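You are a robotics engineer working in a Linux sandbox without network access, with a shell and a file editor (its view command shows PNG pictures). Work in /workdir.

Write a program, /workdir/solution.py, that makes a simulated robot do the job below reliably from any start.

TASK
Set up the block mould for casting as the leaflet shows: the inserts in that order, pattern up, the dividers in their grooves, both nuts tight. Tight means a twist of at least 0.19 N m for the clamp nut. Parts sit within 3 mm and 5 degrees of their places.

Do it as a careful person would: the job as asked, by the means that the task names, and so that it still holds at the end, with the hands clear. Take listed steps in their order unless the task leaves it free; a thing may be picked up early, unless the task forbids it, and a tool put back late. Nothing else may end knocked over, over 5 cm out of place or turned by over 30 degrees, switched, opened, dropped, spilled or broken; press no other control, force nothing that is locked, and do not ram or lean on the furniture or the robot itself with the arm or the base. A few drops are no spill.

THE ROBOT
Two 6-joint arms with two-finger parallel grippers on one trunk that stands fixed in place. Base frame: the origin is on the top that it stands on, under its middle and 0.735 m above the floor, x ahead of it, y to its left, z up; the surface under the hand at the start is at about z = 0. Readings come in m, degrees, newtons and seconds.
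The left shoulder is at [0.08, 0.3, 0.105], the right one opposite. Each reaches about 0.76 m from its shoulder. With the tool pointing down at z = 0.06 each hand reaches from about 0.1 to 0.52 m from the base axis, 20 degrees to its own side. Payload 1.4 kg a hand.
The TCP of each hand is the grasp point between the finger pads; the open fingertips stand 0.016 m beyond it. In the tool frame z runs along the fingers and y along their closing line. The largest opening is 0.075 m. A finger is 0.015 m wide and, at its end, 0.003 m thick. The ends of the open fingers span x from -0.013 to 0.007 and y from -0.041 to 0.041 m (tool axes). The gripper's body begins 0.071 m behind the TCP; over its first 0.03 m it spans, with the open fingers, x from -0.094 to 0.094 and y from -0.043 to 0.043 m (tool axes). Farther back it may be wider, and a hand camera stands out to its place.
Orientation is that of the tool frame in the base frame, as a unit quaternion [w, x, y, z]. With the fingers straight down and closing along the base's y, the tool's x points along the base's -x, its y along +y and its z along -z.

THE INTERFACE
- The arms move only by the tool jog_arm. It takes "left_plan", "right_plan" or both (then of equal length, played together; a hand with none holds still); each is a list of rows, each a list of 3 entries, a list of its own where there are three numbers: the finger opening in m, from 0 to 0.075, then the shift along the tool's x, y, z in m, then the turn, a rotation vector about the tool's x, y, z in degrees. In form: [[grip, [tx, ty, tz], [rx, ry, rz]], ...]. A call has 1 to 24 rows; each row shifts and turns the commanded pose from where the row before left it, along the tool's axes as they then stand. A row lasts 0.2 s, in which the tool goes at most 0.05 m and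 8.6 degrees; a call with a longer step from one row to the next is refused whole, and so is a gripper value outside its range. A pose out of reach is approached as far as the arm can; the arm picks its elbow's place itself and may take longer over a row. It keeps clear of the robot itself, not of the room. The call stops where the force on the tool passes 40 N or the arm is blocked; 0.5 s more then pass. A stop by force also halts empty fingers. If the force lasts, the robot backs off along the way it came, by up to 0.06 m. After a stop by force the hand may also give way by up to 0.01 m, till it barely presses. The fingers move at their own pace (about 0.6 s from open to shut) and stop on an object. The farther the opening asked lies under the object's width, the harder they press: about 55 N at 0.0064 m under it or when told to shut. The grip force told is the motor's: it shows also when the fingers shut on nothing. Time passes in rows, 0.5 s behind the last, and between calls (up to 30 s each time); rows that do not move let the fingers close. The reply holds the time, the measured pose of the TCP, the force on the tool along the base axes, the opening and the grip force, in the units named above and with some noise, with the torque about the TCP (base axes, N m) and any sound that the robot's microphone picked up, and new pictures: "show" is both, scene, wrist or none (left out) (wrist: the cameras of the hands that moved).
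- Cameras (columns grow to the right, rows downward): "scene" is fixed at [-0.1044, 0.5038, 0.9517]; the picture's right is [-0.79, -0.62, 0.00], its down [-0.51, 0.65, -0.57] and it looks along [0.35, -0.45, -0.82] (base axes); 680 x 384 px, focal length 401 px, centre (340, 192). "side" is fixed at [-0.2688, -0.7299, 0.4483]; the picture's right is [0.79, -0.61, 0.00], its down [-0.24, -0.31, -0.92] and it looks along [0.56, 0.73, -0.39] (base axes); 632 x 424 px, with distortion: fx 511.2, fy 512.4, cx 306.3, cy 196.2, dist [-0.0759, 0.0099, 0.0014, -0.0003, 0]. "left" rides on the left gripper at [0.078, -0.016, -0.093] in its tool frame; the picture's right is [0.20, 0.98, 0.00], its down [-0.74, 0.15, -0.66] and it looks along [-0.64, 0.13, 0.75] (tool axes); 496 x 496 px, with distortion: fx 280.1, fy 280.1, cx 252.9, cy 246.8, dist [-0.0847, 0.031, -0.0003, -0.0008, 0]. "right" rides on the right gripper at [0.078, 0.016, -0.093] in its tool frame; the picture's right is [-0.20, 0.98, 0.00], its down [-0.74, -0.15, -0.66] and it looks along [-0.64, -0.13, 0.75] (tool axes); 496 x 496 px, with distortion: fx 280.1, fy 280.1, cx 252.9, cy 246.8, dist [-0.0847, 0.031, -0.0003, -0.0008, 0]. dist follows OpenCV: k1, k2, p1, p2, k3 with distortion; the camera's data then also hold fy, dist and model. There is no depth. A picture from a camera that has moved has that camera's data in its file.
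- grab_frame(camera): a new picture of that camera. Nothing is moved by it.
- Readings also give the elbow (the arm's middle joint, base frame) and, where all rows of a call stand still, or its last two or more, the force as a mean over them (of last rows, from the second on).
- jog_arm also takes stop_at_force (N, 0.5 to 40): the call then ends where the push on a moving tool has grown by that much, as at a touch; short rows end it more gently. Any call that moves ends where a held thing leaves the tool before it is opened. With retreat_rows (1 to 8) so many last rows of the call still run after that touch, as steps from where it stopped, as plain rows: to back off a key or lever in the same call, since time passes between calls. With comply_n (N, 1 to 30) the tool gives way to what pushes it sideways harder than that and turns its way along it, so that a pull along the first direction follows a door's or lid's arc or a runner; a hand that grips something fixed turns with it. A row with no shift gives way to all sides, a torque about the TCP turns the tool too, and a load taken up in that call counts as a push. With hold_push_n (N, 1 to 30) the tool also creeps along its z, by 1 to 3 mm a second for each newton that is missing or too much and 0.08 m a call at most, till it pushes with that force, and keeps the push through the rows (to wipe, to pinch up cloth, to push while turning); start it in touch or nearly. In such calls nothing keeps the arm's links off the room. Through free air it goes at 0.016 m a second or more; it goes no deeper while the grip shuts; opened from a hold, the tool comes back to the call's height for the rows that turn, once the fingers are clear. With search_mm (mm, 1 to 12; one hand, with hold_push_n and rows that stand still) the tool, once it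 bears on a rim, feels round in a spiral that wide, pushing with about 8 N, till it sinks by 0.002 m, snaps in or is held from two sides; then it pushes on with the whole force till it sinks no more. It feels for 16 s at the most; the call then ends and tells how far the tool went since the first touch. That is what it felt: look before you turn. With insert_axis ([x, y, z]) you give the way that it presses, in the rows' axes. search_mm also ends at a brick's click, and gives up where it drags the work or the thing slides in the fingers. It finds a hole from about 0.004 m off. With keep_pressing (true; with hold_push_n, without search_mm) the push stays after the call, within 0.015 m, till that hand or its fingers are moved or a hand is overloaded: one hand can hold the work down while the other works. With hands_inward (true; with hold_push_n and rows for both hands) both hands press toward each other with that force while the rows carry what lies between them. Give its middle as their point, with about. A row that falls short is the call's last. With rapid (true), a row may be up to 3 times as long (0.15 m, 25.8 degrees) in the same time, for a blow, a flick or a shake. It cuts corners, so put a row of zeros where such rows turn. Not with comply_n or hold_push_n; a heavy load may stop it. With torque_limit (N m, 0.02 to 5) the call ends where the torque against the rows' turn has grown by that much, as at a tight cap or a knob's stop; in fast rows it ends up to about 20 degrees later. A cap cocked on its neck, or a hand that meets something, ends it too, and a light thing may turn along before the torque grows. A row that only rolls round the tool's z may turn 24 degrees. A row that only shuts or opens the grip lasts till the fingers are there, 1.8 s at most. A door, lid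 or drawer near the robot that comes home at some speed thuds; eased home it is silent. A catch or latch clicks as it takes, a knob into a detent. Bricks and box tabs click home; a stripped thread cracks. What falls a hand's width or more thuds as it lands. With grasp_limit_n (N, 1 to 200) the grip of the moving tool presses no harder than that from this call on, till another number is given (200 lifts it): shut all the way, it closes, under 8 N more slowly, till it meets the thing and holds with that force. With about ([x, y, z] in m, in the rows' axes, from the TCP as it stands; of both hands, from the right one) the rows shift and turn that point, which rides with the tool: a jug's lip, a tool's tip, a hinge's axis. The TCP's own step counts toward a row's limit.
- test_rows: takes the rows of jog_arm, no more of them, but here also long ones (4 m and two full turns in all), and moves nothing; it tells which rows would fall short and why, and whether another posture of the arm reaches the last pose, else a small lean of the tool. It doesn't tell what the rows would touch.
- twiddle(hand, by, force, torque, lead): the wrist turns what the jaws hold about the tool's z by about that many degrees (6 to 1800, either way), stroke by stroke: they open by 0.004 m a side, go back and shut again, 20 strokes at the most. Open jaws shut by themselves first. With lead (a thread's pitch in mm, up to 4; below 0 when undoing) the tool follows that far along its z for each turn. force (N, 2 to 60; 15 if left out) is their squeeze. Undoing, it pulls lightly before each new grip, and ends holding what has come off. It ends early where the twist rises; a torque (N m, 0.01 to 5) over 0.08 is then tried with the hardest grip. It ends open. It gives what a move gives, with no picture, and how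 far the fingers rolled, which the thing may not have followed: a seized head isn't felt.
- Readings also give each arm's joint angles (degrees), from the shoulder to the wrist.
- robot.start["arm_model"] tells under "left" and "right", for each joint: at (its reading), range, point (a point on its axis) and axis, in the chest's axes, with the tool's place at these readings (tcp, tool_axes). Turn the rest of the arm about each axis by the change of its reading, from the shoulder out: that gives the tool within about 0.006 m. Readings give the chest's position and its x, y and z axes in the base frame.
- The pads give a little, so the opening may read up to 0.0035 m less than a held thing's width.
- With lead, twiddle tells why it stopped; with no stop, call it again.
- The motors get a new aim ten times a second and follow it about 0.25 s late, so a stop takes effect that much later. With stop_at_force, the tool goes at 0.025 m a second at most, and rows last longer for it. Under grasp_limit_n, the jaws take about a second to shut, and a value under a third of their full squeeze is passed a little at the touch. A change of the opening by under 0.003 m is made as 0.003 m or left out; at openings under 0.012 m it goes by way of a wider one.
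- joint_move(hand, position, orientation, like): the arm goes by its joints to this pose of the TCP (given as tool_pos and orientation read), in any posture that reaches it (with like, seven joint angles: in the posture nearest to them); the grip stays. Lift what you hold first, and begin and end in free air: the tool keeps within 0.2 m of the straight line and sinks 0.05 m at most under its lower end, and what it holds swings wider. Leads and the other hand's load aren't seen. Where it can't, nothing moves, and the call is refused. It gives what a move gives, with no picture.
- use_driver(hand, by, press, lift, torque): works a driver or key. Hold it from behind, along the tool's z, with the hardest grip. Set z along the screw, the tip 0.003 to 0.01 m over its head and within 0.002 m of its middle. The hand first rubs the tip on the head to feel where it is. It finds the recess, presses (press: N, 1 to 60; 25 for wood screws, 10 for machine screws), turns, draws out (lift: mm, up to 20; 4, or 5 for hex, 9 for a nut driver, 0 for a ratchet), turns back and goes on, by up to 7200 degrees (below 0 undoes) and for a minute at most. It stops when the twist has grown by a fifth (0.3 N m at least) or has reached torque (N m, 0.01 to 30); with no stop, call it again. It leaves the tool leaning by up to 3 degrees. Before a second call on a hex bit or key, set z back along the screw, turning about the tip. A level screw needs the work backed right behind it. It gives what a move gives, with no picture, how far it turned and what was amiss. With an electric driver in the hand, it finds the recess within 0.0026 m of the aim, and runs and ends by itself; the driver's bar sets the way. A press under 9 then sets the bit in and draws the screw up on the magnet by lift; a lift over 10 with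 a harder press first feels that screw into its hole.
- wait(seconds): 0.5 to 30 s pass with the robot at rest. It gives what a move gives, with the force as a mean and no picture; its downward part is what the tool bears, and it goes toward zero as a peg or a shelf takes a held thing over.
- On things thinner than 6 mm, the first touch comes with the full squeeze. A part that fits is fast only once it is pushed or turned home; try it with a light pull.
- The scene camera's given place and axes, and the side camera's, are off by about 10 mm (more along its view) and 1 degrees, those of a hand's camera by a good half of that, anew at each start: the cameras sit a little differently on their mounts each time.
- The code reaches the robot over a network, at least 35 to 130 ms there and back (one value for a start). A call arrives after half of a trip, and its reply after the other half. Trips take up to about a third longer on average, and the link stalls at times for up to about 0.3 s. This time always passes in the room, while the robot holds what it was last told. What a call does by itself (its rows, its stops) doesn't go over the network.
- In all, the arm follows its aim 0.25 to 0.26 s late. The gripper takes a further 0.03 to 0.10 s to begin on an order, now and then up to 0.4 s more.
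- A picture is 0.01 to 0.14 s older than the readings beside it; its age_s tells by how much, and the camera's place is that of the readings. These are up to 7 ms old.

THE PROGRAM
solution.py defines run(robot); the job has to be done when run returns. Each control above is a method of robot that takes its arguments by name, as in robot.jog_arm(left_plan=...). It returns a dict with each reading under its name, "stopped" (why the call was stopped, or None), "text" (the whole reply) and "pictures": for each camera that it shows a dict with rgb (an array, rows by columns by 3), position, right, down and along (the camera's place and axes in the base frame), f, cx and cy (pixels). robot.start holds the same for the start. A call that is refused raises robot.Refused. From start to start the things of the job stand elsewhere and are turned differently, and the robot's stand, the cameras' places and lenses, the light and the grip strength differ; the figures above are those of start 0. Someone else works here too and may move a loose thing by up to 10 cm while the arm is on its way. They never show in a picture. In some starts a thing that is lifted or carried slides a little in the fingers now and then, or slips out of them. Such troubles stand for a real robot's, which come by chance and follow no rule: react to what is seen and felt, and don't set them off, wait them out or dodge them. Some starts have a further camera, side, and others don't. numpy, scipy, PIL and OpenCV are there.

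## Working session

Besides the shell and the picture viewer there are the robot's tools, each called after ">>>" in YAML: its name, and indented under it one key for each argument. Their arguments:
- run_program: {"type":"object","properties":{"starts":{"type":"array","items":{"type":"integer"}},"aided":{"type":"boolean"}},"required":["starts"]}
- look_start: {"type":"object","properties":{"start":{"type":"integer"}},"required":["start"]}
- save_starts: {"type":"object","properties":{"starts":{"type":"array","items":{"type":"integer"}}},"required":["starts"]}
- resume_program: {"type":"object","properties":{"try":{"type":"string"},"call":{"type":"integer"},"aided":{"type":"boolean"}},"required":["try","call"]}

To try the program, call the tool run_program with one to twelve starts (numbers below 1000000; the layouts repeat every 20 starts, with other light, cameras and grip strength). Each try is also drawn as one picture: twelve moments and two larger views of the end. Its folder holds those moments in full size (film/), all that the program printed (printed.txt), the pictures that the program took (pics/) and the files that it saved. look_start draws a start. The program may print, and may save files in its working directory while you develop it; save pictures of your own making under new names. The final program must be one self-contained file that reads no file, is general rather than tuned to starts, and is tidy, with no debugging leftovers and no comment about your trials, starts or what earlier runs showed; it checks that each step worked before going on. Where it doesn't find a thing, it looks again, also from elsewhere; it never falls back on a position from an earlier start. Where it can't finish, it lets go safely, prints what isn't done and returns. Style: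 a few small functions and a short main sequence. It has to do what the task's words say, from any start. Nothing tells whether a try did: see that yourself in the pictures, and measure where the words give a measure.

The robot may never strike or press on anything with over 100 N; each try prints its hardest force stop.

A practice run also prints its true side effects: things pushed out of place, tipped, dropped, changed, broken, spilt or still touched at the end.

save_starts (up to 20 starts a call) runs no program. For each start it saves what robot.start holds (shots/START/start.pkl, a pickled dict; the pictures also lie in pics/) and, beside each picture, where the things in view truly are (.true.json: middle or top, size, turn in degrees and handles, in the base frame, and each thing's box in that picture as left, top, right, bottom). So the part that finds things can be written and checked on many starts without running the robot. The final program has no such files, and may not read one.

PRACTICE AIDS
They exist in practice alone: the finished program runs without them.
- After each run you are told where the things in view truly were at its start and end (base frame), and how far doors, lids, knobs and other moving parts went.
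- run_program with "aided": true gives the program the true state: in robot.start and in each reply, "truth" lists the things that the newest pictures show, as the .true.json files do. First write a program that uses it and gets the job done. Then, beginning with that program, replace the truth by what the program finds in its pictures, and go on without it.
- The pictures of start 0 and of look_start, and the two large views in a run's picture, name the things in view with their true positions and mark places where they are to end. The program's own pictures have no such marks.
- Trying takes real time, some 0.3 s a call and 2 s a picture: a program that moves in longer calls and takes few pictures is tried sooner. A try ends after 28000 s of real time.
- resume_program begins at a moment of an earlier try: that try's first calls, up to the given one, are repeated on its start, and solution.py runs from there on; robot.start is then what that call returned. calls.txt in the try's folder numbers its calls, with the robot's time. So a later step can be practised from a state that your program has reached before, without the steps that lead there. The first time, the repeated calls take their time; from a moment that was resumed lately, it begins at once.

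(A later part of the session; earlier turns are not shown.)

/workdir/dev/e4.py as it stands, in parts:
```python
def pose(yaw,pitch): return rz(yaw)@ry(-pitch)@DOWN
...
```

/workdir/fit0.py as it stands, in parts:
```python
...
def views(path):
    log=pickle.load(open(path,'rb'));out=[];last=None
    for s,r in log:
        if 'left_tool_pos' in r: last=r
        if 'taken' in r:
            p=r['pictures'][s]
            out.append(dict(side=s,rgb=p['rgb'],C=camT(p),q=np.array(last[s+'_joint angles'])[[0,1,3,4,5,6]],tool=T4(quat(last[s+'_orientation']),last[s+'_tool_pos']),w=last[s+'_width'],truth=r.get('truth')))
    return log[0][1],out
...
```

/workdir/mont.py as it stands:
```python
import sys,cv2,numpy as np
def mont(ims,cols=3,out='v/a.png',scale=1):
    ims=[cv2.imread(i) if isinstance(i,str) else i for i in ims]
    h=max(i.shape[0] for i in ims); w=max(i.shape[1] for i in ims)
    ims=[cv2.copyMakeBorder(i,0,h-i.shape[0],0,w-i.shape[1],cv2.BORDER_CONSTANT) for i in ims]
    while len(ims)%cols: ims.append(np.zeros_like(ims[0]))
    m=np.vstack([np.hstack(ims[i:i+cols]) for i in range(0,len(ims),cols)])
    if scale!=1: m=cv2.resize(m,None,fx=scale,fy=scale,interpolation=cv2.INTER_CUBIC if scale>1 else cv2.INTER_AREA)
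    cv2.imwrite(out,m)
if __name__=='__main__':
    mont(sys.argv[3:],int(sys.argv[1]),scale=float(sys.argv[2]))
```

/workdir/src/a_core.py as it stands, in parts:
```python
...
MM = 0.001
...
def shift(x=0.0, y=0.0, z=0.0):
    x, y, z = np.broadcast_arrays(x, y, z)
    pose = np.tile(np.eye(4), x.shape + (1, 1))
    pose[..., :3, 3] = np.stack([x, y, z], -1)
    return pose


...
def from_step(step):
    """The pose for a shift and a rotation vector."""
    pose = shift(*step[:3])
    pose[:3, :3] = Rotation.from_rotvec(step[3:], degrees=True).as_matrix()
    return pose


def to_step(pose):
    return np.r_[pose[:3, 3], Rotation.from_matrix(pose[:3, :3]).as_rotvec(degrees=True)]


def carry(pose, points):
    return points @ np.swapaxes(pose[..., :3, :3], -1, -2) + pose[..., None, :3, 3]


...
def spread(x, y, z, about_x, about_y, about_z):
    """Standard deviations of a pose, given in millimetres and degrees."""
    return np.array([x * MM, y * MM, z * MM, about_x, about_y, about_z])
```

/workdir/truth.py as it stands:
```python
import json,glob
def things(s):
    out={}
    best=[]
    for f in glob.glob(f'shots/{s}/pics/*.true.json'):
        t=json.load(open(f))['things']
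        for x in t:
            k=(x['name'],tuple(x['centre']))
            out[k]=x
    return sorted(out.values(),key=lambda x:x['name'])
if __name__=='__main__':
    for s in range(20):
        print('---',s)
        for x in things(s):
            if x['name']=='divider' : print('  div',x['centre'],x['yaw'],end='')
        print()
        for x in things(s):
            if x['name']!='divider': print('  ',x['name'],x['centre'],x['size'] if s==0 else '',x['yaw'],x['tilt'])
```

View /workdir/start0/pics/000_scene.png

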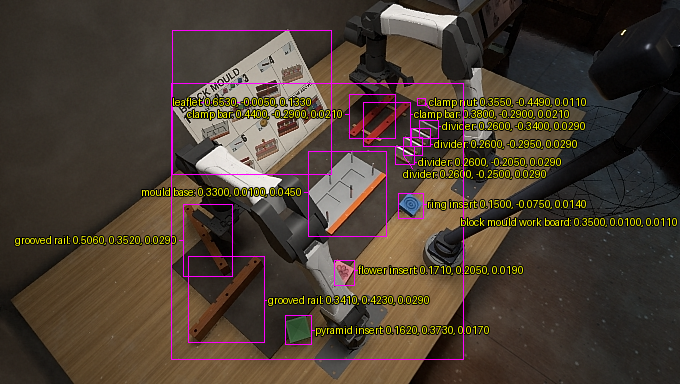

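```bash
cd /workdir; python3 - <<'E'
exec(open('fit0.py').read())
st,V=views('runs/004_start0/log.pkl')
print(len(V))
mont([V[i]['rgb'][...,::-1] for i in (0,5,15,19,24,28,31,34,37)],3)
from truth import things
for s in range(20):
    o=[]
    for x in things(s):
        if x['name'] in('divider','clamp bar','leaflet','block mould work board'): continue
        o.append('%s(%d,%d,%d y%d t%d)'%(x['name'].split()[0][:3] if 'nut' not in x['name'] else 'nut',*[round(c*1000) for c in x['centre']],x['yaw'],x['tilt']))
    print(s,' '.join(o))
E
```

```text
39
0 nut(160,-415,10 y81 t14) nut(355,-449,11 y-164 t48) flo(171,205,19 y-82 t0) gro(341,423,29 y-85 t0) gro(506,352,29 y165 t0) mou(330,10,45 y-90 t0) pyr(162,373,17 y146 t14) rin(150,-75,14 y90 t12)
1 nut(242,-176,17 y-152 t0) nut(342,-238,17 y124 t0) flo(246,635,19 y-19 t0) gro(544,554,29 y-98 t0) gro(385,502,29 y86 t0) mou(380,210,45 y-90 t0) pyr(142,534,10 y-73 t0) rin(264,250,19 y15 t0)
2 nut(222,-371,17 y-88 t0) nut(342,-400,17 y-90 t0) flo(163,191,10 y-86 t0) gro(405,275,29 y-104 t0) gro(561,309,29 y-101 t0) mou(380,10,45 y-90 t0) pyr(227,343,19 y-43 t0) rin(216,429,18 y-146 t16)
3 nut(173,-476,17 y123 t0) nut(325,-298,17 y123 t0) flo(131,177,10 y-26 t0) gro(343,376,29 y104 t0) gro(460,246,29 y69 t0) mou(330,-40,45 y-90 t0) pyr(234,391,19 y-180 t0) rin(276,141,19 y105 t0)
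4 nut(186,-466,8 y-102 t0) nut(579,-393,17 y-4 t0) flo(215,85,17 y64 t15) gro(409,276,29 y81 t0) gro(510,222,29 y76 t0) mou(380,-90,45 y-90 t0) pyr(270,285,19 y101 t0) rin(308,150,19 y-151 t0)
5 nut(289,-124,17 y176 t0) nut(490,-308,17 y-38 t0) flo(241,232,19 y75 t0) gro(346,474,29 y-64 t0) gro(506,304,29 y102 t0) mou(330,60,45 y-90 t0) pyr(150,445,15 y-107 t11) rin(175,365,19 y163 t0)
6 nut(306,-257,17 y5 t0) nut(367,-339,17 y-97 t0) flo(263,50,19 y117 t0) gro(558,231,29 y-95 t0) gro(488,155,29 y88 t0) mou(380,-90,45 y-90 t0) pyr(127,111,10 y-106 t0) rin(217,312,18 y162 t18)
7 nut(92,40,8 y-4 t0) nut(399,-302,11 y177 t43) flo(228,500,19 y36 t0) gro(333,451,29 y-104 t0) gro(498,492,29 y90 t0) mou(330,160,45 y-90 t0) pyr(167,325,18 y155 t17) rin(199,125,19 y173 t0)
8 nut(146,-357,13 y-99 t90) nut(390,-400,10 y-10 t15) flo(277,255,19 y-13 t0) gro(352,355,29 y-89 t0) gro(448,345,29 y-79 t0) mou(330,60,45 y-90 t0) pyr(197,481,19 y20 t0) rin(207,36,19 y-93 t0)
9 nut(221,-400,10 y97 t15) nut(381,-331,17 y138 t0) flo(224,365,19 y9 t0) gro(425,399,29 y-94 t0) gro(567,343,29 y-23 t0) mou(380,60,45 y-90 t0) pyr(221,477,19 y-32 t0) rin(209,243,16 y-169 t14)
10 nut(206,-278,17 y-95 t0) nut(377,-334,17 y-54 t0) flo(272,506,19 y50 t0) gro(352,405,29 y-89 t0) gro(411,372,29 y94 t0) mou(330,110,45 y-90 t0) pyr(177,547,19 y117 t0) rin(212,37,19 y41 t0)
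11 nut(94,-475,8 y-157 t0) nut(381,-397,17 y-166 t0) flo(212,293,17 y-98 t16) gro(402,205,29 y-89 t0) gro(523,264,29 y65 t0) mou(380,-90,45 y-90 t0) pyr(305,227,19 y155 t0) rin(239,94,19 y-100 t0)
12 nut(282,-151,17 y-95 t0) nut(364,-499,11 y59 t47) flo(216,362,18 y-37 t15) gro(378,376,29 y100 t0) gro(568,246,29 y22 t0) mou(380,-40,45 y-90 t0) pyr(207,279,16 y-11 t14) rin(192,189,14 y137 t9)
13 nut(320,-374,17 y125 t0) nut(383,-360,17 y58 t0) flo(326,351,19 y-14 t0) gro(419,394,29 y96 t0) gro(549,300,29 y75 t0) mou(380,60,45 y-90 t0) pyr(203,249,15 y180 t14) rin(273,263,19 y-82 t0)
14 nut(201,-379,17 y77 t0) nut(294,-399,12 y-42 t46) flo(176,491,19 y-179 t0) gro(316,390,29 y39 t0) gro(497,377,29 y91 t0) mou(330,60,45 y-90 t0) pyr(150,338,14 y93 t12) rin(203,51,19 y122 t0)
15 nut(223,-513,13 y6 t90) nut(447,-486,17 y-76 t0) flo(327,254,19 y32 t0) gro(402,255,29 y-89 t0) gro(514,199,29 y130 t0) mou(380,-40,45 y-90 t0) pyr(226,339,19 y80 t0) rin(245,-106,19 y-124 t0)
16 nut(278,-74,17 y-169 t0) nut(554,-342,17 y-151 t0) flo(240,248,19 y-24 t0) gro(390,283,29 y-79 t0) gro(517,396,29 y-75 t0) mou(380,10,45 y-90 t0) pyr(231,447,19 y-112 t0) rin(326,466,17 y12 t17)
17 nut(247,-309,17 y-136 t0) nut(362,-338,17 y-15 t0) flo(252,230,19 y-20 t0) gro(402,405,29 y-89 t0) gro(454,516,29 y-97 t0) mou(380,110,45 y-90 t0) pyr(316,460,19 y58 t0) rin(156,481,10 y-8 t0)
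18 nut(179,-131,8 y-146 t0) nut(375,-387,17 y150 t0) flo(245,142,19 y-133 t0) gro(402,255,29 y-89 t0) gro(503,225,29 y54 t0) mou(380,-40,45 y-90 t0) pyr(235,307,19 y173 t0) rin(249,32,19 y-107 t0)
19 nut(318,-509,17 y-58 t0) nut(374,-394,17 y-42 t0) flo(259,256,19 y99 t0) gro(417,248,29 y73 t0) gro(533,209,29 y116 t0) mou(380,-90,45 y-90 t0) pyr(333,341,19 y173 t0) rin(125,92,10 y170 t0)
```

View /workdir/v/a.png

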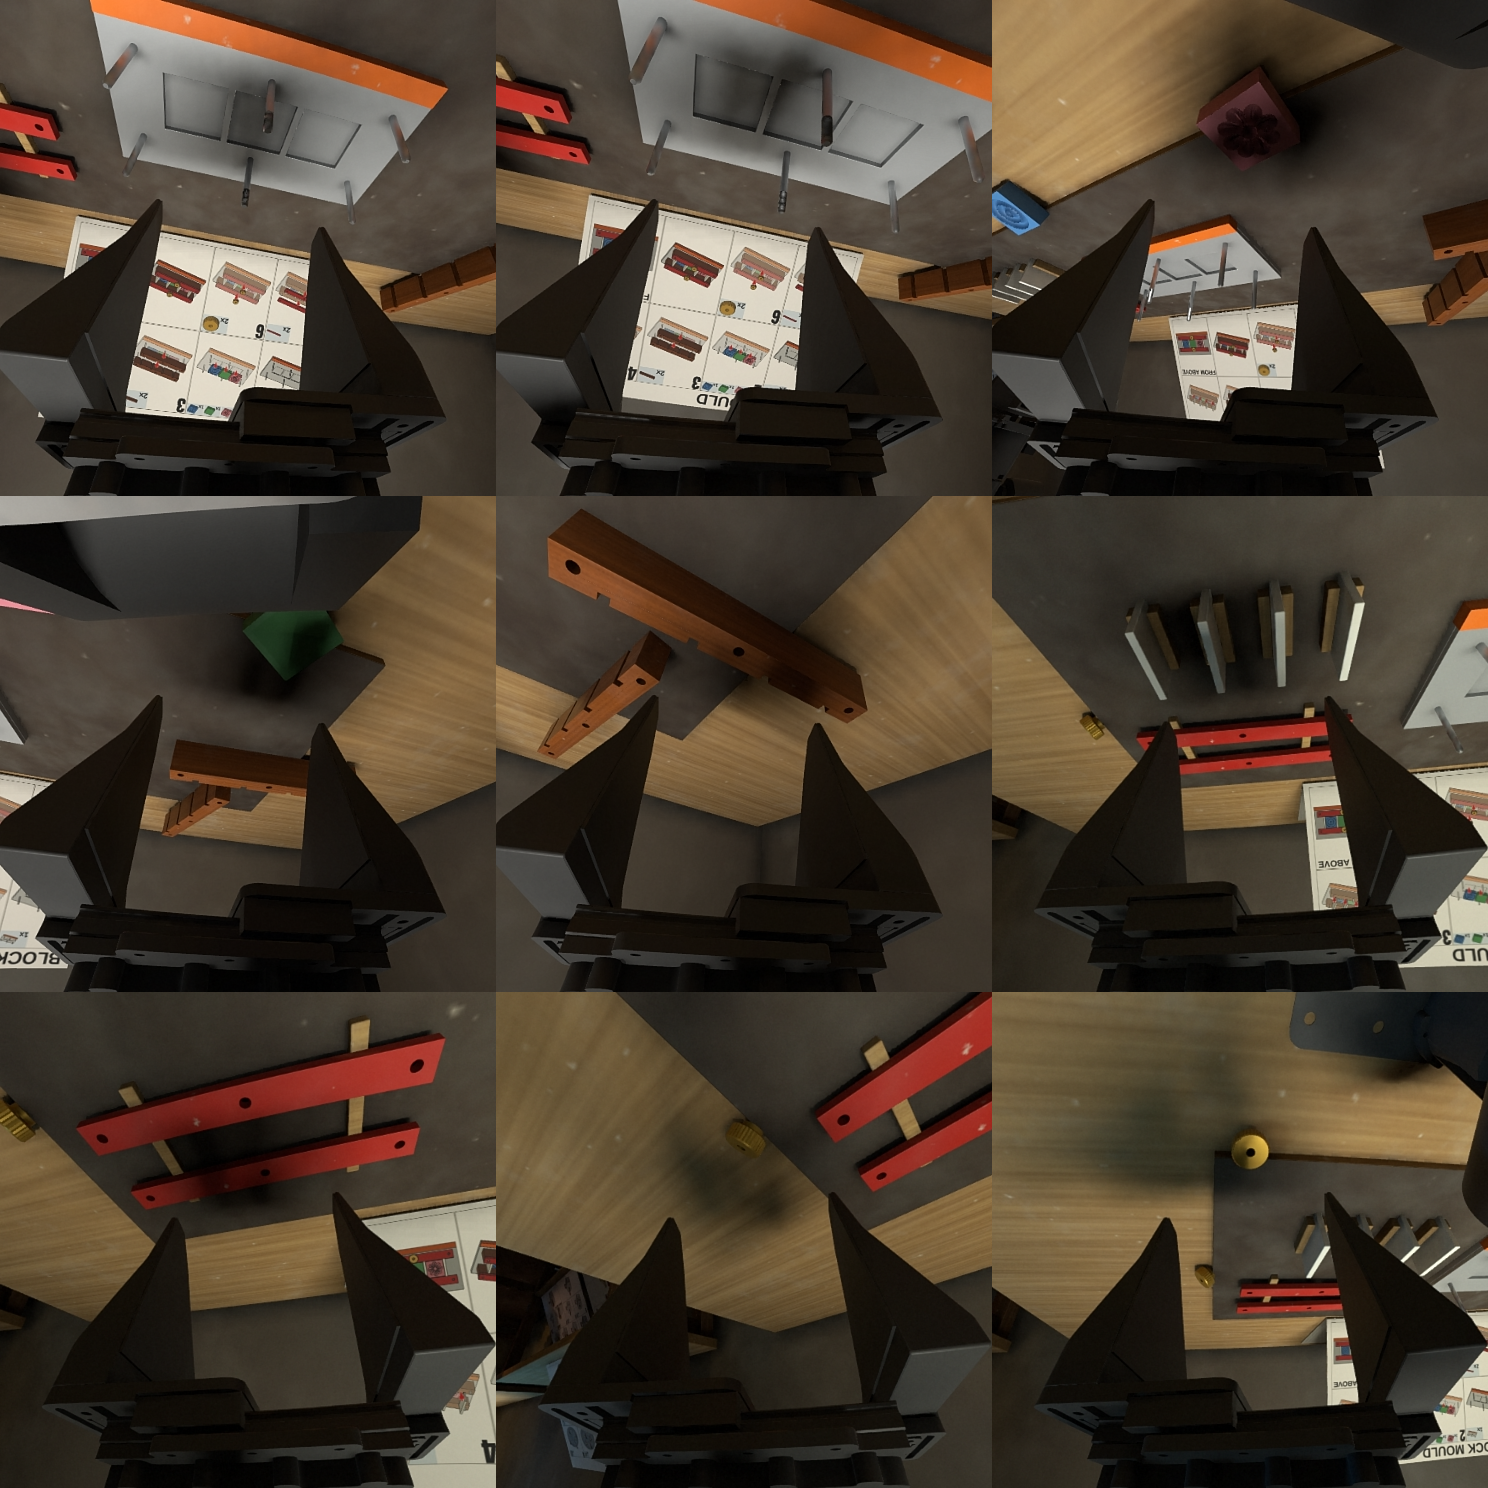

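```bash
cd /workdir; python3 - <<'E'
import re
s=open('src/a_core.py').read()
s=s.replace('''    pose = shift(*step[:3])
    pose[:3, :3] = Rotation.from_rotvec(step[3:], degrees=True).as_matrix()
    return pose


def to_step(pose):
    return np.r_[pose[:3, 3], Rotation.from_matrix(pose[:3, :3]).as_rotvec(degrees=True)]
''','''    pose = shift(*step[..., :3].T)
    pose[..., :3, :3] = Rotation.from_rotvec(step[..., 3:], degrees=True).as_matrix()
    return pose


def to_step(pose):
    return np.concatenate([pose[..., :3, 3], Rotation.from_matrix(pose[..., :3, :3]).as_rotvec(degrees=True)], -1)
''')
open('src/a_core.py','w').write(s)
E
cat > src/b_shapes.py <<'E'


# ---------------------------------------------------------------- shapes (built from millimetres)

class Shape:
    """Convex solids for sight lines and clearance, and the lines that show in a picture."""

    def __init__(self, planes=(), dots=(), edges=(), drums=()):
        self.planes = np.reshape(planes, (-1, 14, 4))
        self.dots = np.reshape(dots, (-1, 3))
        self.edges = np.reshape(edges, (-1, 2, 3))
        self.drums = np.reshape(drums, (-1, 3, 3))

    def __add__(self, other):
        return Shape(*map(np.concatenate, zip(vars(self).values(), vars(other).values())))

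    def at(self, pose):
        drums = np.concatenate([carry(pose, self.drums[:, :2]), self.drums[:, 2:]], 1)
        return Shape(self.planes @ inv(pose), carry(pose, self.dots), carry(pose, self.edges), drums)

    def bare(self):
        return Shape(self.planes, self.dots)

    def lines_from(self, eye):
        """The short pieces of all edges and of the drums' outlines."""
        lines = [self.edges]
        for bottom, top, (radius, _, _) in self.drums:
            axis = (top - bottom) / norm(top - bottom)
            side = np.cross(axis, eye - bottom)
            sine = min(radius / norm(side), 1.0)
            side /= norm(side)
            for sign in (-1, 1):
                out = radius * (sign * side * np.sqrt(1 - sine ** 2) + np.cross(side, axis) * sine)
                lines.append(pieces(bottom + out, top + out, 2 * MM))
        return np.concatenate(lines)

    def distance(self, points):
        """How far points lie outside the solids (negative: inside)."""
        heights = points @ self.planes[..., :3].reshape(-1, 3).T + self.planes[..., 3].ravel()
        return heights.reshape(points.shape[:-1] + (-1, 14)).max(-1).min(-1, initial=1.0)

    def hides(self, eye, points, margin):
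        """Which points lie behind the solids, these grown by the margin."""
        start = self.planes[..., :3] @ eye + self.planes[..., 3] - margin
        rate = np.einsum("nc,mkc->nmk", points - eye, self.planes[..., :3])
        crossing = -start / np.where(rate == 0, 1e-12, rate)
        enter = np.where(rate < 0, crossing, 0.0).max(-1)
        leave = np.where(rate >= 0, crossing, 1.0).min(-1)
        return (np.maximum(enter, 0.0) < np.minimum(leave, 1.0)).any(-1)


def pieces(start, end, length):
    points = np.linspace(start, end, max(2, int(norm(end - start) / length)) + 1)
    return np.stack([points[:-1], points[1:]], 1)


def line(*corners, length=3):
    corners = np.array(corners, float) * MM
    return Shape(edges=np.concatenate([pieces(a, b, length * MM) for a, b in zip(corners, corners[1:])]))


def rectangle(xs, ys, z, length=3):
    return line(*[(xs[i], ys[j], z) for i, j in ((0, 0), (1, 0), (1, 1), (0, 1), (0, 0))], length=length)


def circle(x, y, z, radius):
    angles = np.linspace(0, 2 * np.pi, int(2 * radius) + 7)
    points = np.c_[x + radius * np.cos(angles), y + radius * np.sin(angles), np.full(len(angles), z)] * MM
    return Shape(edges=np.stack([points[:-1], points[1:]], 1))


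def solid(corners, spacing=8):
    """The convex hull of the corners, with dots along its ridges."""
    hull = ConvexHull(np.array(corners, float) * MM)
    planes = np.unique(hull.equations.round(7) + 0.0, axis=0)
    if len(planes) > 14: raise ValueError(len(planes))  #dev
    touching = np.abs(hull.points @ planes[:, :3].T + planes[:, 3]) < 1e-6
    ridges = [pieces(hull.points[i], hull.points[j], spacing * MM) for i, j in itertools.combinations(hull.vertices, 2)
              if (touching[i] & touching[j]).sum() > 1]
    return Shape(np.resize(planes, (14, 4)), np.unique(np.concatenate(ridges).reshape(-1, 3).round(6), axis=0))


def box(xs, ys, zs, length=3):
    uprights = [line((x, y, zs[0]), (x, y, zs[1]), length=length) for x in xs for y in ys]
    rims = [rectangle(xs, ys, z, length) for z in zs]
    return sum(uprights + rims, solid(list(itertools.product(xs, ys, zs)), 3 * length))


def drum(x, y, zs, radius, sides=12):
    angles = np.arange(sides) * 2 * np.pi / sides
    body = solid([(x + radius * np.cos(a), y + radius * np.sin(a), z) for a in angles for z in zs])
    return body + Shape(drums=np.array([(x, y, zs[0]), (x, y, zs[1]), (radius, 0, 0)]) * MM)
E
cat > src/d_view.py <<'E'


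# ---------------------------------------------------------------- pictures

SIZE = 544
FAINT_EDGE = 0.025


class View:
    """A hand-camera picture, freed of distortion, with the camera's pose and the hand in front of it."""

    def __init__(self, picture, camera, hand):
        self.camera, self.hand, self.focal = camera, hand, picture["f"]
        lens = np.array([[picture["f"], 0, picture["cx"]], [0, picture.get("fy", picture["f"]), picture["cy"]], [0, 0, 1]])
        plain = np.array([[self.focal, 0, SIZE / 2], [0, self.focal, SIZE / 2], [0, 0, 1]])
        source, _ = cv2.initUndistortRectifyMap(lens, np.array(picture.get("dist", np.zeros(5))), None, plain,
                                                (SIZE, SIZE), cv2.CV_32FC2)
        rgb = cv2.remap(np.float32(picture["rgb"]), source, None, cv2.INTER_CUBIC, borderMode=cv2.BORDER_REPLICATE)
        self.rgb = np.maximum(rgb, 0)
        self.inside = np.zeros((SIZE, SIZE), bool)
        self.inside[3:-3, 3:-3] = ((source > 3) & (source < np.array(picture["rgb"].shape[1::-1]) - 4)).all(-1)[3:-3, 3:-3]
        self.tones = np.log(self.rgb + 20)
        smooth = cv2.GaussianBlur(self.tones, None, 0.8)
        slope = (cv2.Scharr(smooth, -1, 1, 0) + 1j * cv2.Scharr(smooth, -1, 0, 1)) / 32
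        heading = (slope ** 2).mean(-1)
        heading *= self.inside / (cv2.dilate(np.abs(heading), np.ones((3, 3))) + FAINT_EDGE ** 2)
        self.headings = np.dstack([heading.real, heading.imag]).astype(np.float32)

    @property
    def eye(self):
        return self.camera[:3, 3]

    def pixels(self, points):
        local = carry(inv(self.camera), points)
        return local[..., :2] / np.maximum(local[..., 2:], 0.01) * self.focal + SIZE / 2

    def point_at(self, pixel, height):
        """Where the sight line through a pixel comes down to a height."""
        ray = self.camera[:3, :3] @ np.r_[(pixel - SIZE / 2) / self.focal, 1.0]
        return self.eye + ray * (height - self.eye[2]) / min(ray[2], -0.01)

    def shows(self, points, hiders=Shape()):
        ahead = (points - self.eye) @ self.camera[:3, 2] > 0.02
        seen = ahead & look_up(self.inside, self.pixels(points))
        seen[seen] = ~(self.hand + hiders).hides(self.eye, points[seen], 0.6 * MM)
        return seen

    def lines(self, shape, hiders=Shape()):
        """The pieces of a shape's edges that this picture can show."""
        lines = shape.lines_from(self.eye)
        lines = lines[self.shows(lines.mean(1), hiders)]
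        lines = lines[~shape.hides(self.eye, lines.mean(1), -0.15 * MM)]
        return lines[norm(np.diff(self.pixels(lines), axis=1)[:, 0], axis=1) > 0.8]

    def crossings(self, lines):
        """Middles and normals of line pieces in the picture."""
        ends = self.pixels(lines)
        along = ends[..., 1, :] - ends[..., 0, :]
        return ends.mean(-2), along[..., ::-1] * [1, -1] / (norm(along, axis=-1, keepdims=True) + 1e-9)

    def edges_near(self, middles, normals, reach):
        """Offsets along the normals to the nearest clear edge, and its strength."""
        offsets = np.arange(-reach - 2, reach + 2.1, 0.5)
        across = middles[:, None] + offsets[:, None] * normals[:, None]
        along = (normals[:, ::-1] * [1, -1])[:, None]
        profile = sum(cv2.remap(self.tones, np.float32(across + k * along), None, cv2.INTER_CUBIC) for k in (-1, 0, 1))
        slope = norm(ndimage.gaussian_filter1d(profile, 1.2, axis=1, order=1), axis=2) * 2 / 3 / np.sqrt(3)
        before, here, after = slope[:, 2:-4], slope[:, 3:-3], slope[:, 4:-2]
        merit = ((here > before) & (here >= after)) * here / (here + FAINT_EDGE) / (1 + (offsets[3:-3] / reach) ** 2)
        best = np.arange(len(merit)), merit.argmax(1)
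        bend = np.minimum(before - 2 * here + after, -1e-9)[best]
        return offsets[3:-3][best[1]] + 0.25 * (before - after)[best] / bend, here[best] * (merit[best] > 0)


def look_up(image, pixels):
    column, row = np.moveaxis(np.clip(np.rint(pixels), 0, SIZE - 1).astype(int), -1, 0)
    return image[row, column]


# ---------------------------------------------------------------- matching a model to a picture

class Match:
    """The motion that brings a shape onto its edges in a picture, within a spread about a pivot."""

    def __init__(self, view, shape, pivot, spread, hiders=Shape(), tint=None):
        self.view, self.pivot, self.spread = view, pivot, spread
        self.step, self.count, self.share, self.doubt = np.zeros(6), 0, 0.0, spread
        lines = view.lines(shape, hiders)
        if len(lines) >= 12:
            self.search(lines, shape.dots[view.shows(shape.dots, hiders)], tint)
        for reaches in ((2.5, 2.0), (1.5, 1.5, 1.5)):
            lines = carry(inv(self.motion), view.lines(shape.at(self.motion), hiders))
            for reach in reaches if len(lines) >= 12 else ():
                self.refine(lines, reach)

    @property
    def motion(self):
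        return self.motions(self.step)

    def motions(self, steps):
        """Steps are counted in standard deviations."""
        return self.pivot @ from_step(steps * self.spread) @ inv(self.pivot)

    def moved(self, steps, lines):
        return carry(self.motions(steps), lines.reshape(-1, 3)).reshape(steps.shape[:-1] + lines.shape)

    def search(self, lines, dots, tint):
        """Draws ever closer crowds of poses round those that lie best on edges and on the part's colour."""
        view, random = self.view, np.random.default_rng(0)
        lines, dots = (x[random.permutation(len(x))[:count]] for x, count in ((lines, 140), (dots, 60)))
        steps = random.normal(size=(1200, 6))
        steps[0] = 0
        for _ in range(9):
            middles, normals = view.crossings(self.moved(steps, lines))
            scatter = np.median(norm(middles[:100].std(0), axis=-1))
            headings = look_up(cv2.GaussianBlur(view.headings, None, np.clip(scatter / 4, 0.7, 3.0)), middles)
            nx, ny = np.moveaxis(normals, -1, 0)
            score = np.maximum(headings[..., 0] * (nx * nx - ny * ny) + headings[..., 1] * 2 * nx * ny, 0).mean(1)
            if tint is not None and len(dots):
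                score += 0.5 * look_up(tint, view.pixels(self.moved(steps, dots))).mean(1)
            best = steps[np.argsort(0.002 * (steps ** 2).sum(1) - score)[:20]]
            self.step = best[0]
            if scatter < 1.2:
                break
            noise = random.multivariate_normal(np.zeros(6), np.cov(best.T) + 1e-6 * np.eye(6), 300)
            steps = np.r_[best[random.integers(0, 20, 300) * random.integers(1, 21, 300) // 20] + 0.7 * noise, best]

    def refine(self, lines, reach):
        middles, normals = self.view.crossings(self.moved(self.step + np.r_[[np.zeros(6)], 0.01 * np.eye(6)], lines))
        offsets, strength = self.view.edges_near(middles[0], normals[0], reach)
        rates = ((middles[1:] - middles[0]) * normals[0]).sum(-1).T / 0.01
        change = np.zeros(6)
        for scale in (reach / 2, reach / 3, reach / 4):
            misses = offsets - rates @ change
            weights = strength ** 2 / (strength ** 2 + FAINT_EDGE ** 2) / (1 + (misses / scale) ** 2)
            stiffness = rates.T * weights @ rates + np.eye(6)
            change = np.linalg.solve(stiffness, rates.T * weights @ offsets - self.step)
        self.step = self.step + change
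        found = (np.abs(offsets - rates @ change) < 0.7) & (strength > 0.6 * FAINT_EDGE)
        self.count, self.share = found.sum(), found.mean()
        self.doubt = np.sqrt(np.diag(inv(stiffness))) * self.spread
E
cat > src/c_parts.py <<'E'


# ---------------------------------------------------------------- the mould's parts and the hand

POST_X, POST_Y, STUD_TOP = 38, 101, 60
POCKETS_Y, GROOVES_Y = (56, 0, -56), (84, 28, -28, -84)
PLATE_TOP, BOARD_TOP = 21 * MM, 9 * MM


def plate_shape():
    shape = box((-70, 70), (-125, 125), (-12, 0), 5) + line((-54, -125, 0), (-54, 125, 0), length=5)
    for y in POCKETS_Y:
        shape += rectangle((-25, 25), (y - 25, y + 25), 0, 4)
    for x, y in itertools.product((-POST_X, POST_X), (-POST_Y, 0, POST_Y)):
        shape += drum(x, y, (0, 50 if y else STUD_TOP), 3, 6)
    return shape


def insert_shape():
    return box((-24.5, 24.5), (-24.5, 24.5), (0, 15), 2)


def rail_shape():
    """The holes lie on the y axis; the grooves open toward -x."""
    outline = [(9, 113), (-13, 113)]
    for y in GROOVES_Y:
        outline += [(-13, y + 3.5), (-7.5, y + 3.5), (-7.5, y - 3.5), (-13, y - 3.5)]
    outline += [(-13, -113), (9, -113), (9, 113)]
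    shape = box((-13, 9), (-113, 113), (0, 40)).bare()
    for z in (0, 40):
        shape += line(*[(x, y, z) for x, y in outline])
        shape += sum((circle(0, y, z, 3.7) for y in (-POST_Y, 0, POST_Y)), Shape())
    return sum((line((x, y, 0), (x, y, 40), length=4) for x, y in outline[1:] if x != -7.5), shape)


def bar_shape():
    holes = [circle(0, y, z, 3.7) for y in (-POST_Y, 0, POST_Y) for z in (0, 8)]
    return sum(holes, box((-12, 12), (-113, 113), (0, 8)))


def divider_shape():
    return box((-30, 30), (-3, 3), (0, 40), 2)


def nut_shape():
    rims = [circle(0, 0, z, radius) for z, radius in ((0, 8), (5, 13.5), (16, 13.5), (0, 3), (16, 3))]
    return sum(rims, drum(0, 0, (0, 5), 8) + drum(0, 0, (5, 16), 13.5))


def finger_shape():
    """The finger on the +y side, its pad at y = 0."""
    levels = [(16, -2, 3), (13, -8, 3.5), (-12, -33, 8), (-43, -62, 21), (-71, -94, 27)]
    corners = [[(x, y, z) for x in (4.5, far) for y in (0, thick)] for z, far, thick in levels]
    return solid(sum(corners[:3], []), 5) + solid(sum(corners[2:], []), 10)


PLATE, FINGER = plate_shape(), finger_shape()
MIRROR = np.diag([1.0, -1.0, 1.0, 1.0])
PALM = box((-94, 12), (-65, 65), (-110, -60), 8).bare()


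def hand_shape(opening):
    finger = FINGER.at(shift(y=opening / 2))
    return PALM + finger + finger.at(MIRROR)
E
cat > lib.py <<'E'
import glob,pickle,time,sys,os
for _f in sorted(glob.glob('/workdir/src/[a-y]_*.py')): exec(compile(open(_f).read(),_f,'exec'))
from mont import mont
np.set_printoptions(precision=2,suppress=True,linewidth=150)
def cam_of(p):
    T=shift(*p['position']);T[:3,:3]=Rotation.from_matrix(np.array([p['right'],p['down'],p['along']]).T).as_matrix();return T
def tool_of(r,s):
    T=shift(*r[s+'_tool_pos']);T[:3,:3]=Rotation.from_quat(np.roll(r[s+'_orientation'],-1)).as_matrix();return T
def oldviews(path):
    log=pickle.load(open(path,'rb'));out=[];last=None
    for s,r in log:
        if 'left_tool_pos' in r: last=r
        if 'taken' in r:
            p=r['pictures'][s];T=tool_of(last,s)
            v=View(p,cam_of(p),hand_shape(last[s+'_width']).at(T));v.tool=T;v.side=s;v.w=last[s+'_width'];v.truth=r.get('truth');v.reading=last
            out.append(v)
    return out
def draw(v,shapes,hiders=Shape(),z=2,gamma=.7,crop=None):
    im=(255*(v.rgb[...,::-1].clip(0,255)/255)**gamma).astype(np.uint8)
    im=cv2.resize(im,None,fx=z,fy=z,interpolation=cv2.INTER_CUBIC)
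    allp=[]
    for k,s in enumerate(shapes):
        L=v.lines(s,hiders)
        if len(L)==0: continue
        P=(v.pixels(L.mean(1))+.5)*z-.5;allp.append(P)
        for p in P: cv2.circle(im,tuple(int(x) for x in np.rint(p*8)),6,[(0,255,0),(255,255,0),(0,255,255),(255,0,255)][k%4],-1,cv2.LINE_AA,3)
    if crop and allp:
        c=(allp[0].min(0)+allp[0].max(0))/2;h=crop*z//2
        x,y=np.clip(c-h,0,SIZE*z-2*h).astype(int);im=im[y:y+2*h,x:x+2*h]
    return im
E
cat > t.py <<'E'
from lib import *
V=oldviews('runs/004_start0/log.pkl')
B=PLATE.at(shift(.33,.01,PLATE_TOP))
ims=[]
for i,v in enumerate(V[:15]):
    t=time.time()
    m=Match(v,B,v.camera,spread(8,8,8,3,3,3))
    print(i,v.side,m.count,round(m.share,2),m.step,m.doubt*[1e3,1e3,1e3,1,1,1],round(time.time()-t,2))
    ims.append(draw(v,[B.at(m.motion)],z=1)[:400])
mont(ims,4)
E
python3 t.py
```

```text
0 left 637 0.93 [ 0.1   0.96  0.61  0.66 -0.11  0.66] [0.36 0.57 0.2  0.13 0.07 0.05] 0.13
1 left 592 0.91 [ 0.76  0.52  0.26  0.7  -0.5   0.06] [0.34 0.7  0.21 0.15 0.06 0.07] 0.1
2 left 530 0.93 [ 0.45 -0.09 -0.17  0.14 -0.68 -0.44] [0.34 0.5  0.21 0.11 0.06 0.09] 0.11
3 left 608 0.87 [ 0.52  0.31  0.71  0.74 -0.32  0.36] [0.34 0.34 0.15 0.08 0.07 0.05] 0.11
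4 left 482 0.91 [ 0.11  0.69  0.89  0.73 -0.08  0.62] [0.26 0.44 0.18 0.12 0.06 0.05] 0.11
5 left 553 0.89 [ 0.1   0.87  0.78  0.63 -0.12  0.7 ] [0.26 0.45 0.16 0.12 0.06 0.05] 0.11
6 left 620 0.94 [-0.14  0.94  0.89  0.47  0.01  0.88] [0.38 0.64 0.2  0.14 0.07 0.07] 0.11
7 left 619 0.91 [ 0.88  0.54  0.21  0.69 -0.5   0.07] [0.51 1.05 0.31 0.19 0.08 0.09] 0.11
8 right 625 0.9 [-0.88  1.1  -0.03  0.63  1.16 -0.41] [0.33 0.55 0.18 0.13 0.06 0.05] 0.1
9 right 619 0.94 [-1.19  0.7   0.4   0.01  1.26 -0.2 ] [0.36 0.74 0.23 0.16 0.07 0.08] 0.11
10 right 551 0.9 [-1.37  0.45  0.51 -0.46  1.12 -0.43] [0.3  0.51 0.19 0.11 0.05 0.09] 0.12
11 right 575 0.83 [-0.53  0.97  0.49  0.32  1.03 -0.12] [0.38 0.36 0.17 0.08 0.07 0.06] 0.12
12 right 473 0.95 [-0.71  0.92  0.31  0.58  1.   -0.38] [0.27 0.47 0.19 0.12 0.06 0.05] 0.12
13 right 560 0.91 [-0.66  1.13  0.02  0.67  1.07 -0.39] [0.26 0.44 0.15 0.11 0.06 0.05] 0.11
14 right 626 0.91 [-1.33  0.64  0.32  0.02  1.3  -0.21] [0.53 1.02 0.29 0.19 0.09 0.09] 0.13
```

View /workdir/v/a.png

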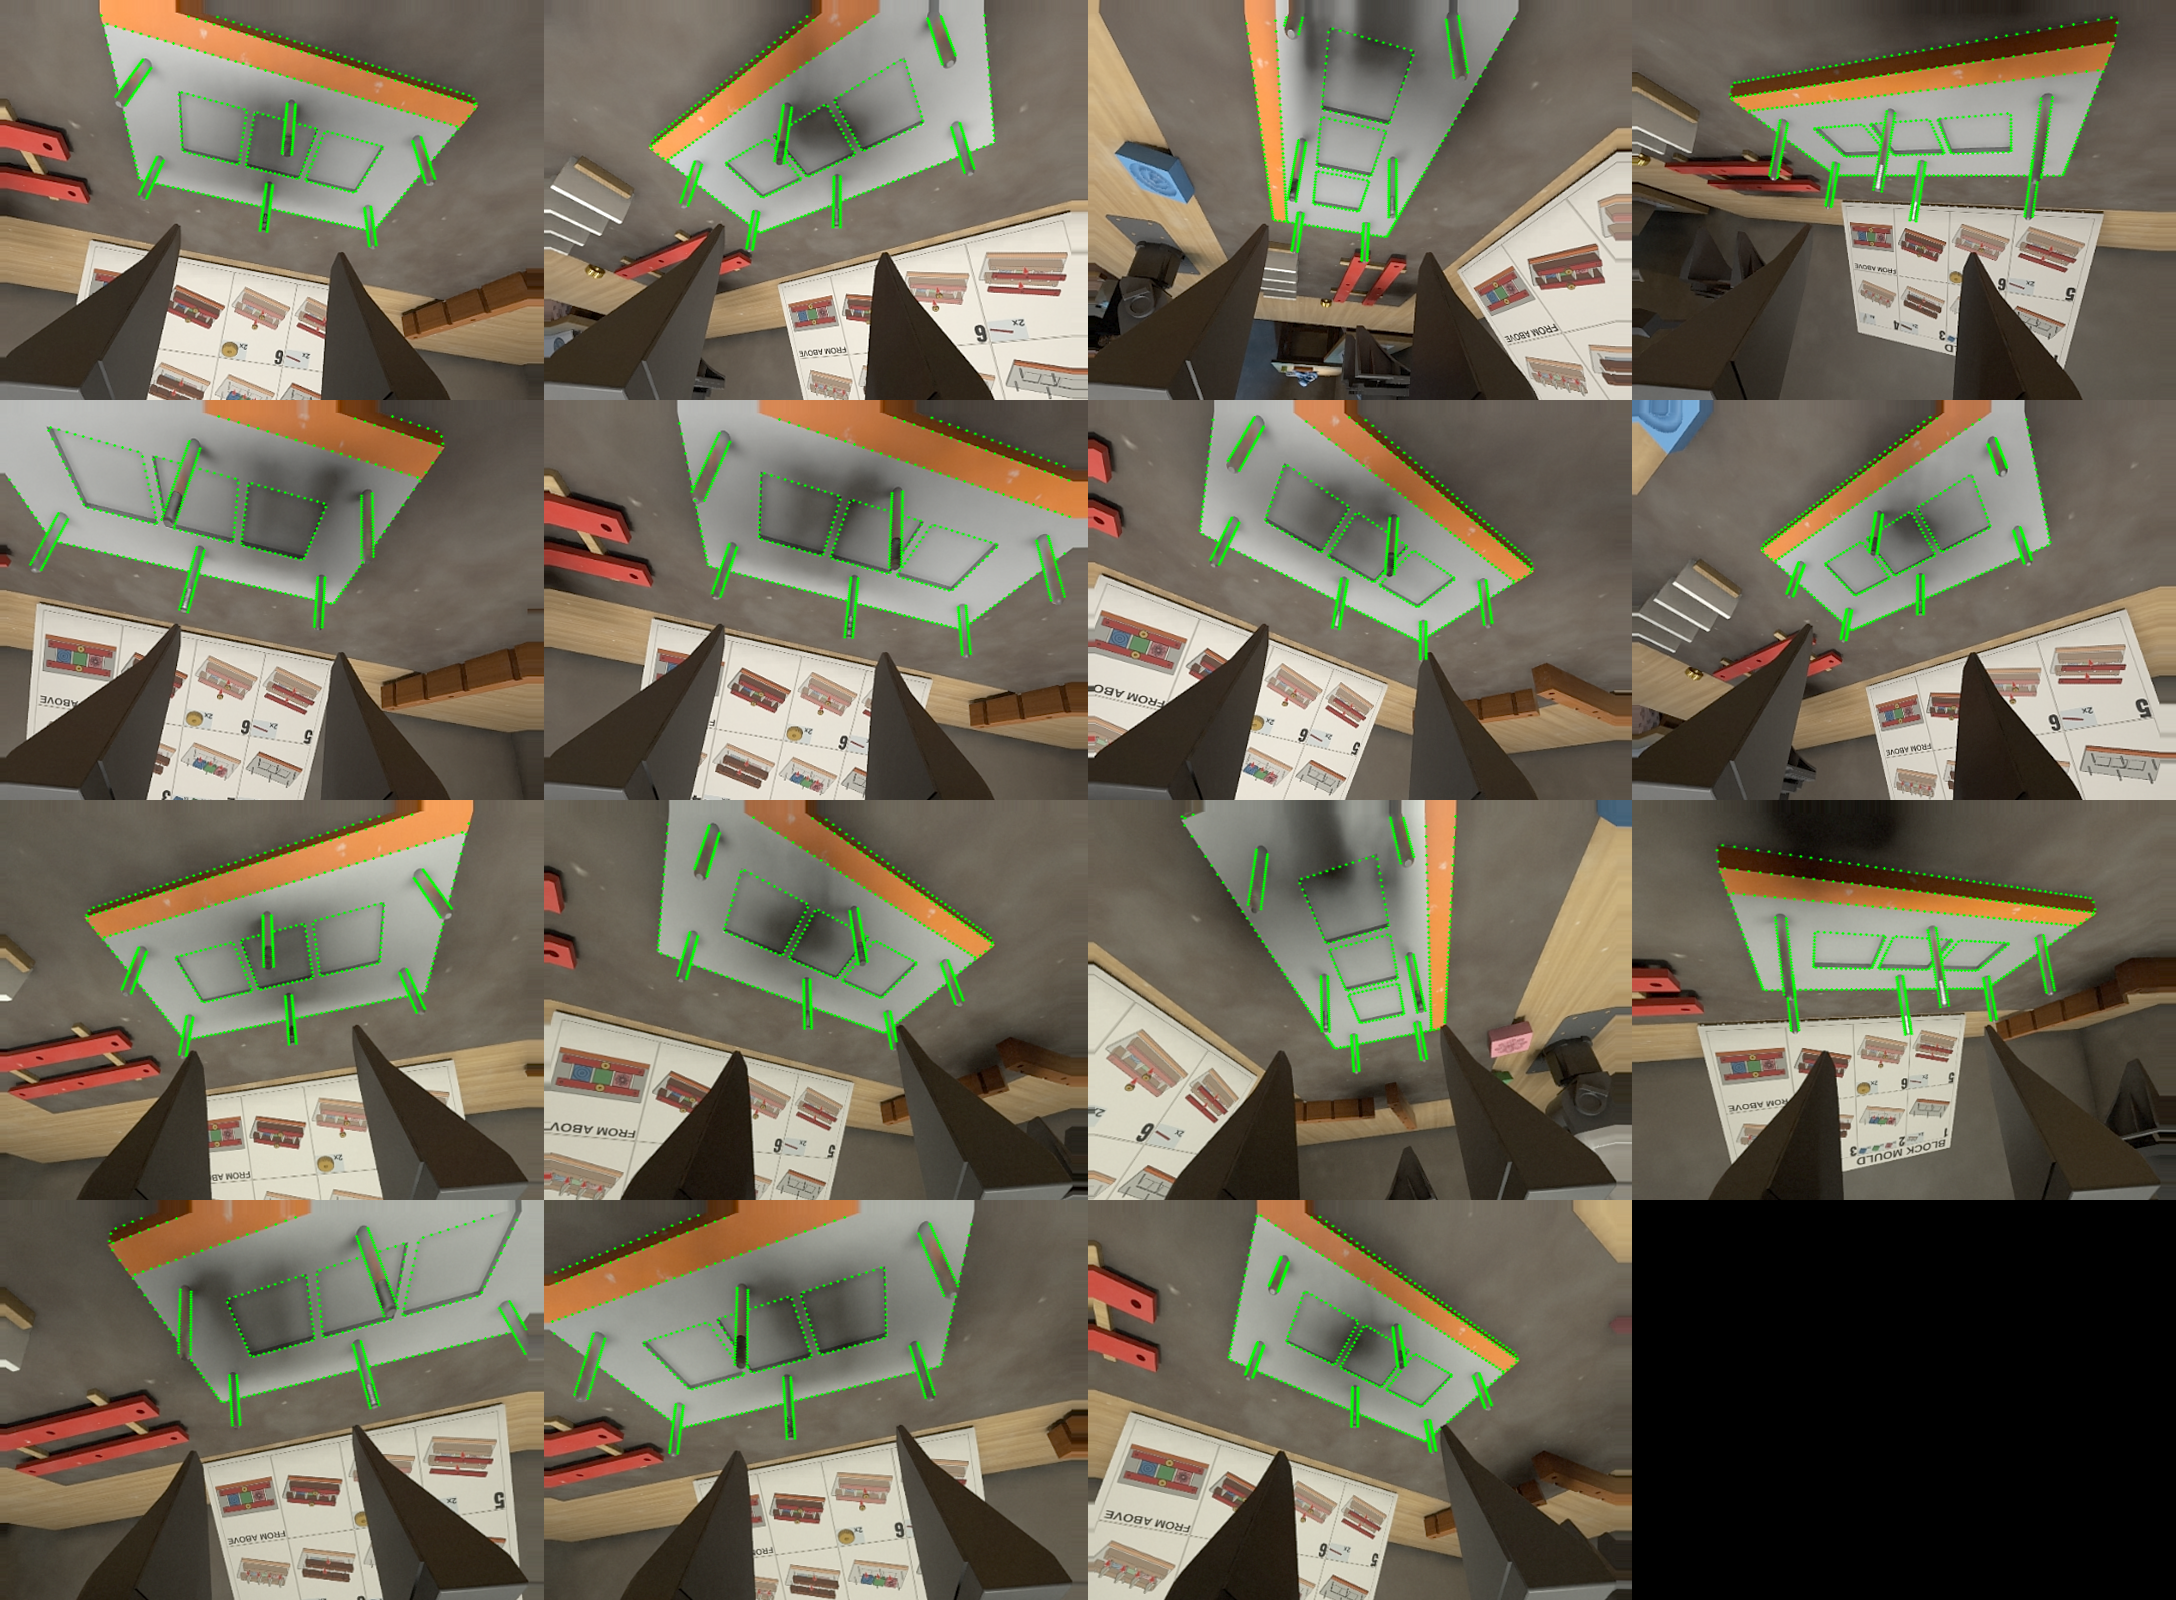

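```bash
cd /workdir; cat > t.py <<'E'
from lib import *
V=oldviews('runs/007_start0/log.pkl')
F=line((-2,0,16),(-8,0,13),(-16.5,0,5),(-22,0,0),(-36,0,-16),(-51,0,-33),length=1.5)+line((4.5,3,16),(4.5,5.7,0),(4.5,8,-12),(4.5,13,-24),(4.5,21,-43),length=1.5)+line((4.5,0,16),(4.5,3,16),length=1)
ims=[]
for i,v in enumerate(V[:8]):
    v.hand=Shape()
    f=F.at(shift(y=v.w/2));S=(f+f.at(MIRROR)).at(v.tool)
    m=Match(v,S,v.tool@shift(z=.01),spread(4,4,4,.6,.6,.6))
    print(i,v.side,v.w,m.count,round(m.share,2),m.step*m.spread*[1e3,1e3,1e3,1,1,1],m.doubt*[1e3,1e3,1e3,1,1,1])
    if i in(0,2,4,6): ims.append(draw(v,[S.at(m.motion)],z=3,gamma=.5)[600:1150,350:1300])
mont(ims,2,scale=.8)
E
python3 t.py
```

```text
0 left 0.075 133 0.77 [-0.23 -6.19  0.26  0.03 -0.53  0.19] [0.16 0.17 0.31 0.2  0.21 0.36]
1 left 0.0499 134 0.78 [-0.28 -6.17  0.26  0.07 -0.49  0.27] [0.2  0.11 0.4  0.15 0.22 0.31]
2 left 0.0251 141 0.82 [-0.4  -6.16  0.42  0.07 -0.43  0.33] [0.36 0.1  0.64 0.12 0.25 0.23]
3 left 0.0 101 0.59 [ 2.98 -3.69  0.46  0.01  0.   -1.06] [2.11 0.36 3.01 0.18 0.53 0.19]
4 right 0.075 130 0.76 [ 0.59 -1.1  -1.34 -0.38 -0.55  0.02] [0.19 0.16 0.34 0.2  0.23 0.37]
5 right 0.0499 127 0.74 [-0.09 -0.73  0.87 -0.2  -0.14  1.07] [0.2  0.11 0.4  0.14 0.22 0.31]
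6 right 0.0251 133 0.77 [ 0.01 -1.01  0.69 -0.55 -0.23 -0.43] [0.38 0.11 0.73 0.13 0.29 0.26]
7 right 0.0 76 0.44 [-6.62 -7.15 -4.17 -0.2  -0.12  0.12] [2.14 0.57 2.71 0.25 0.49 0.23]
```

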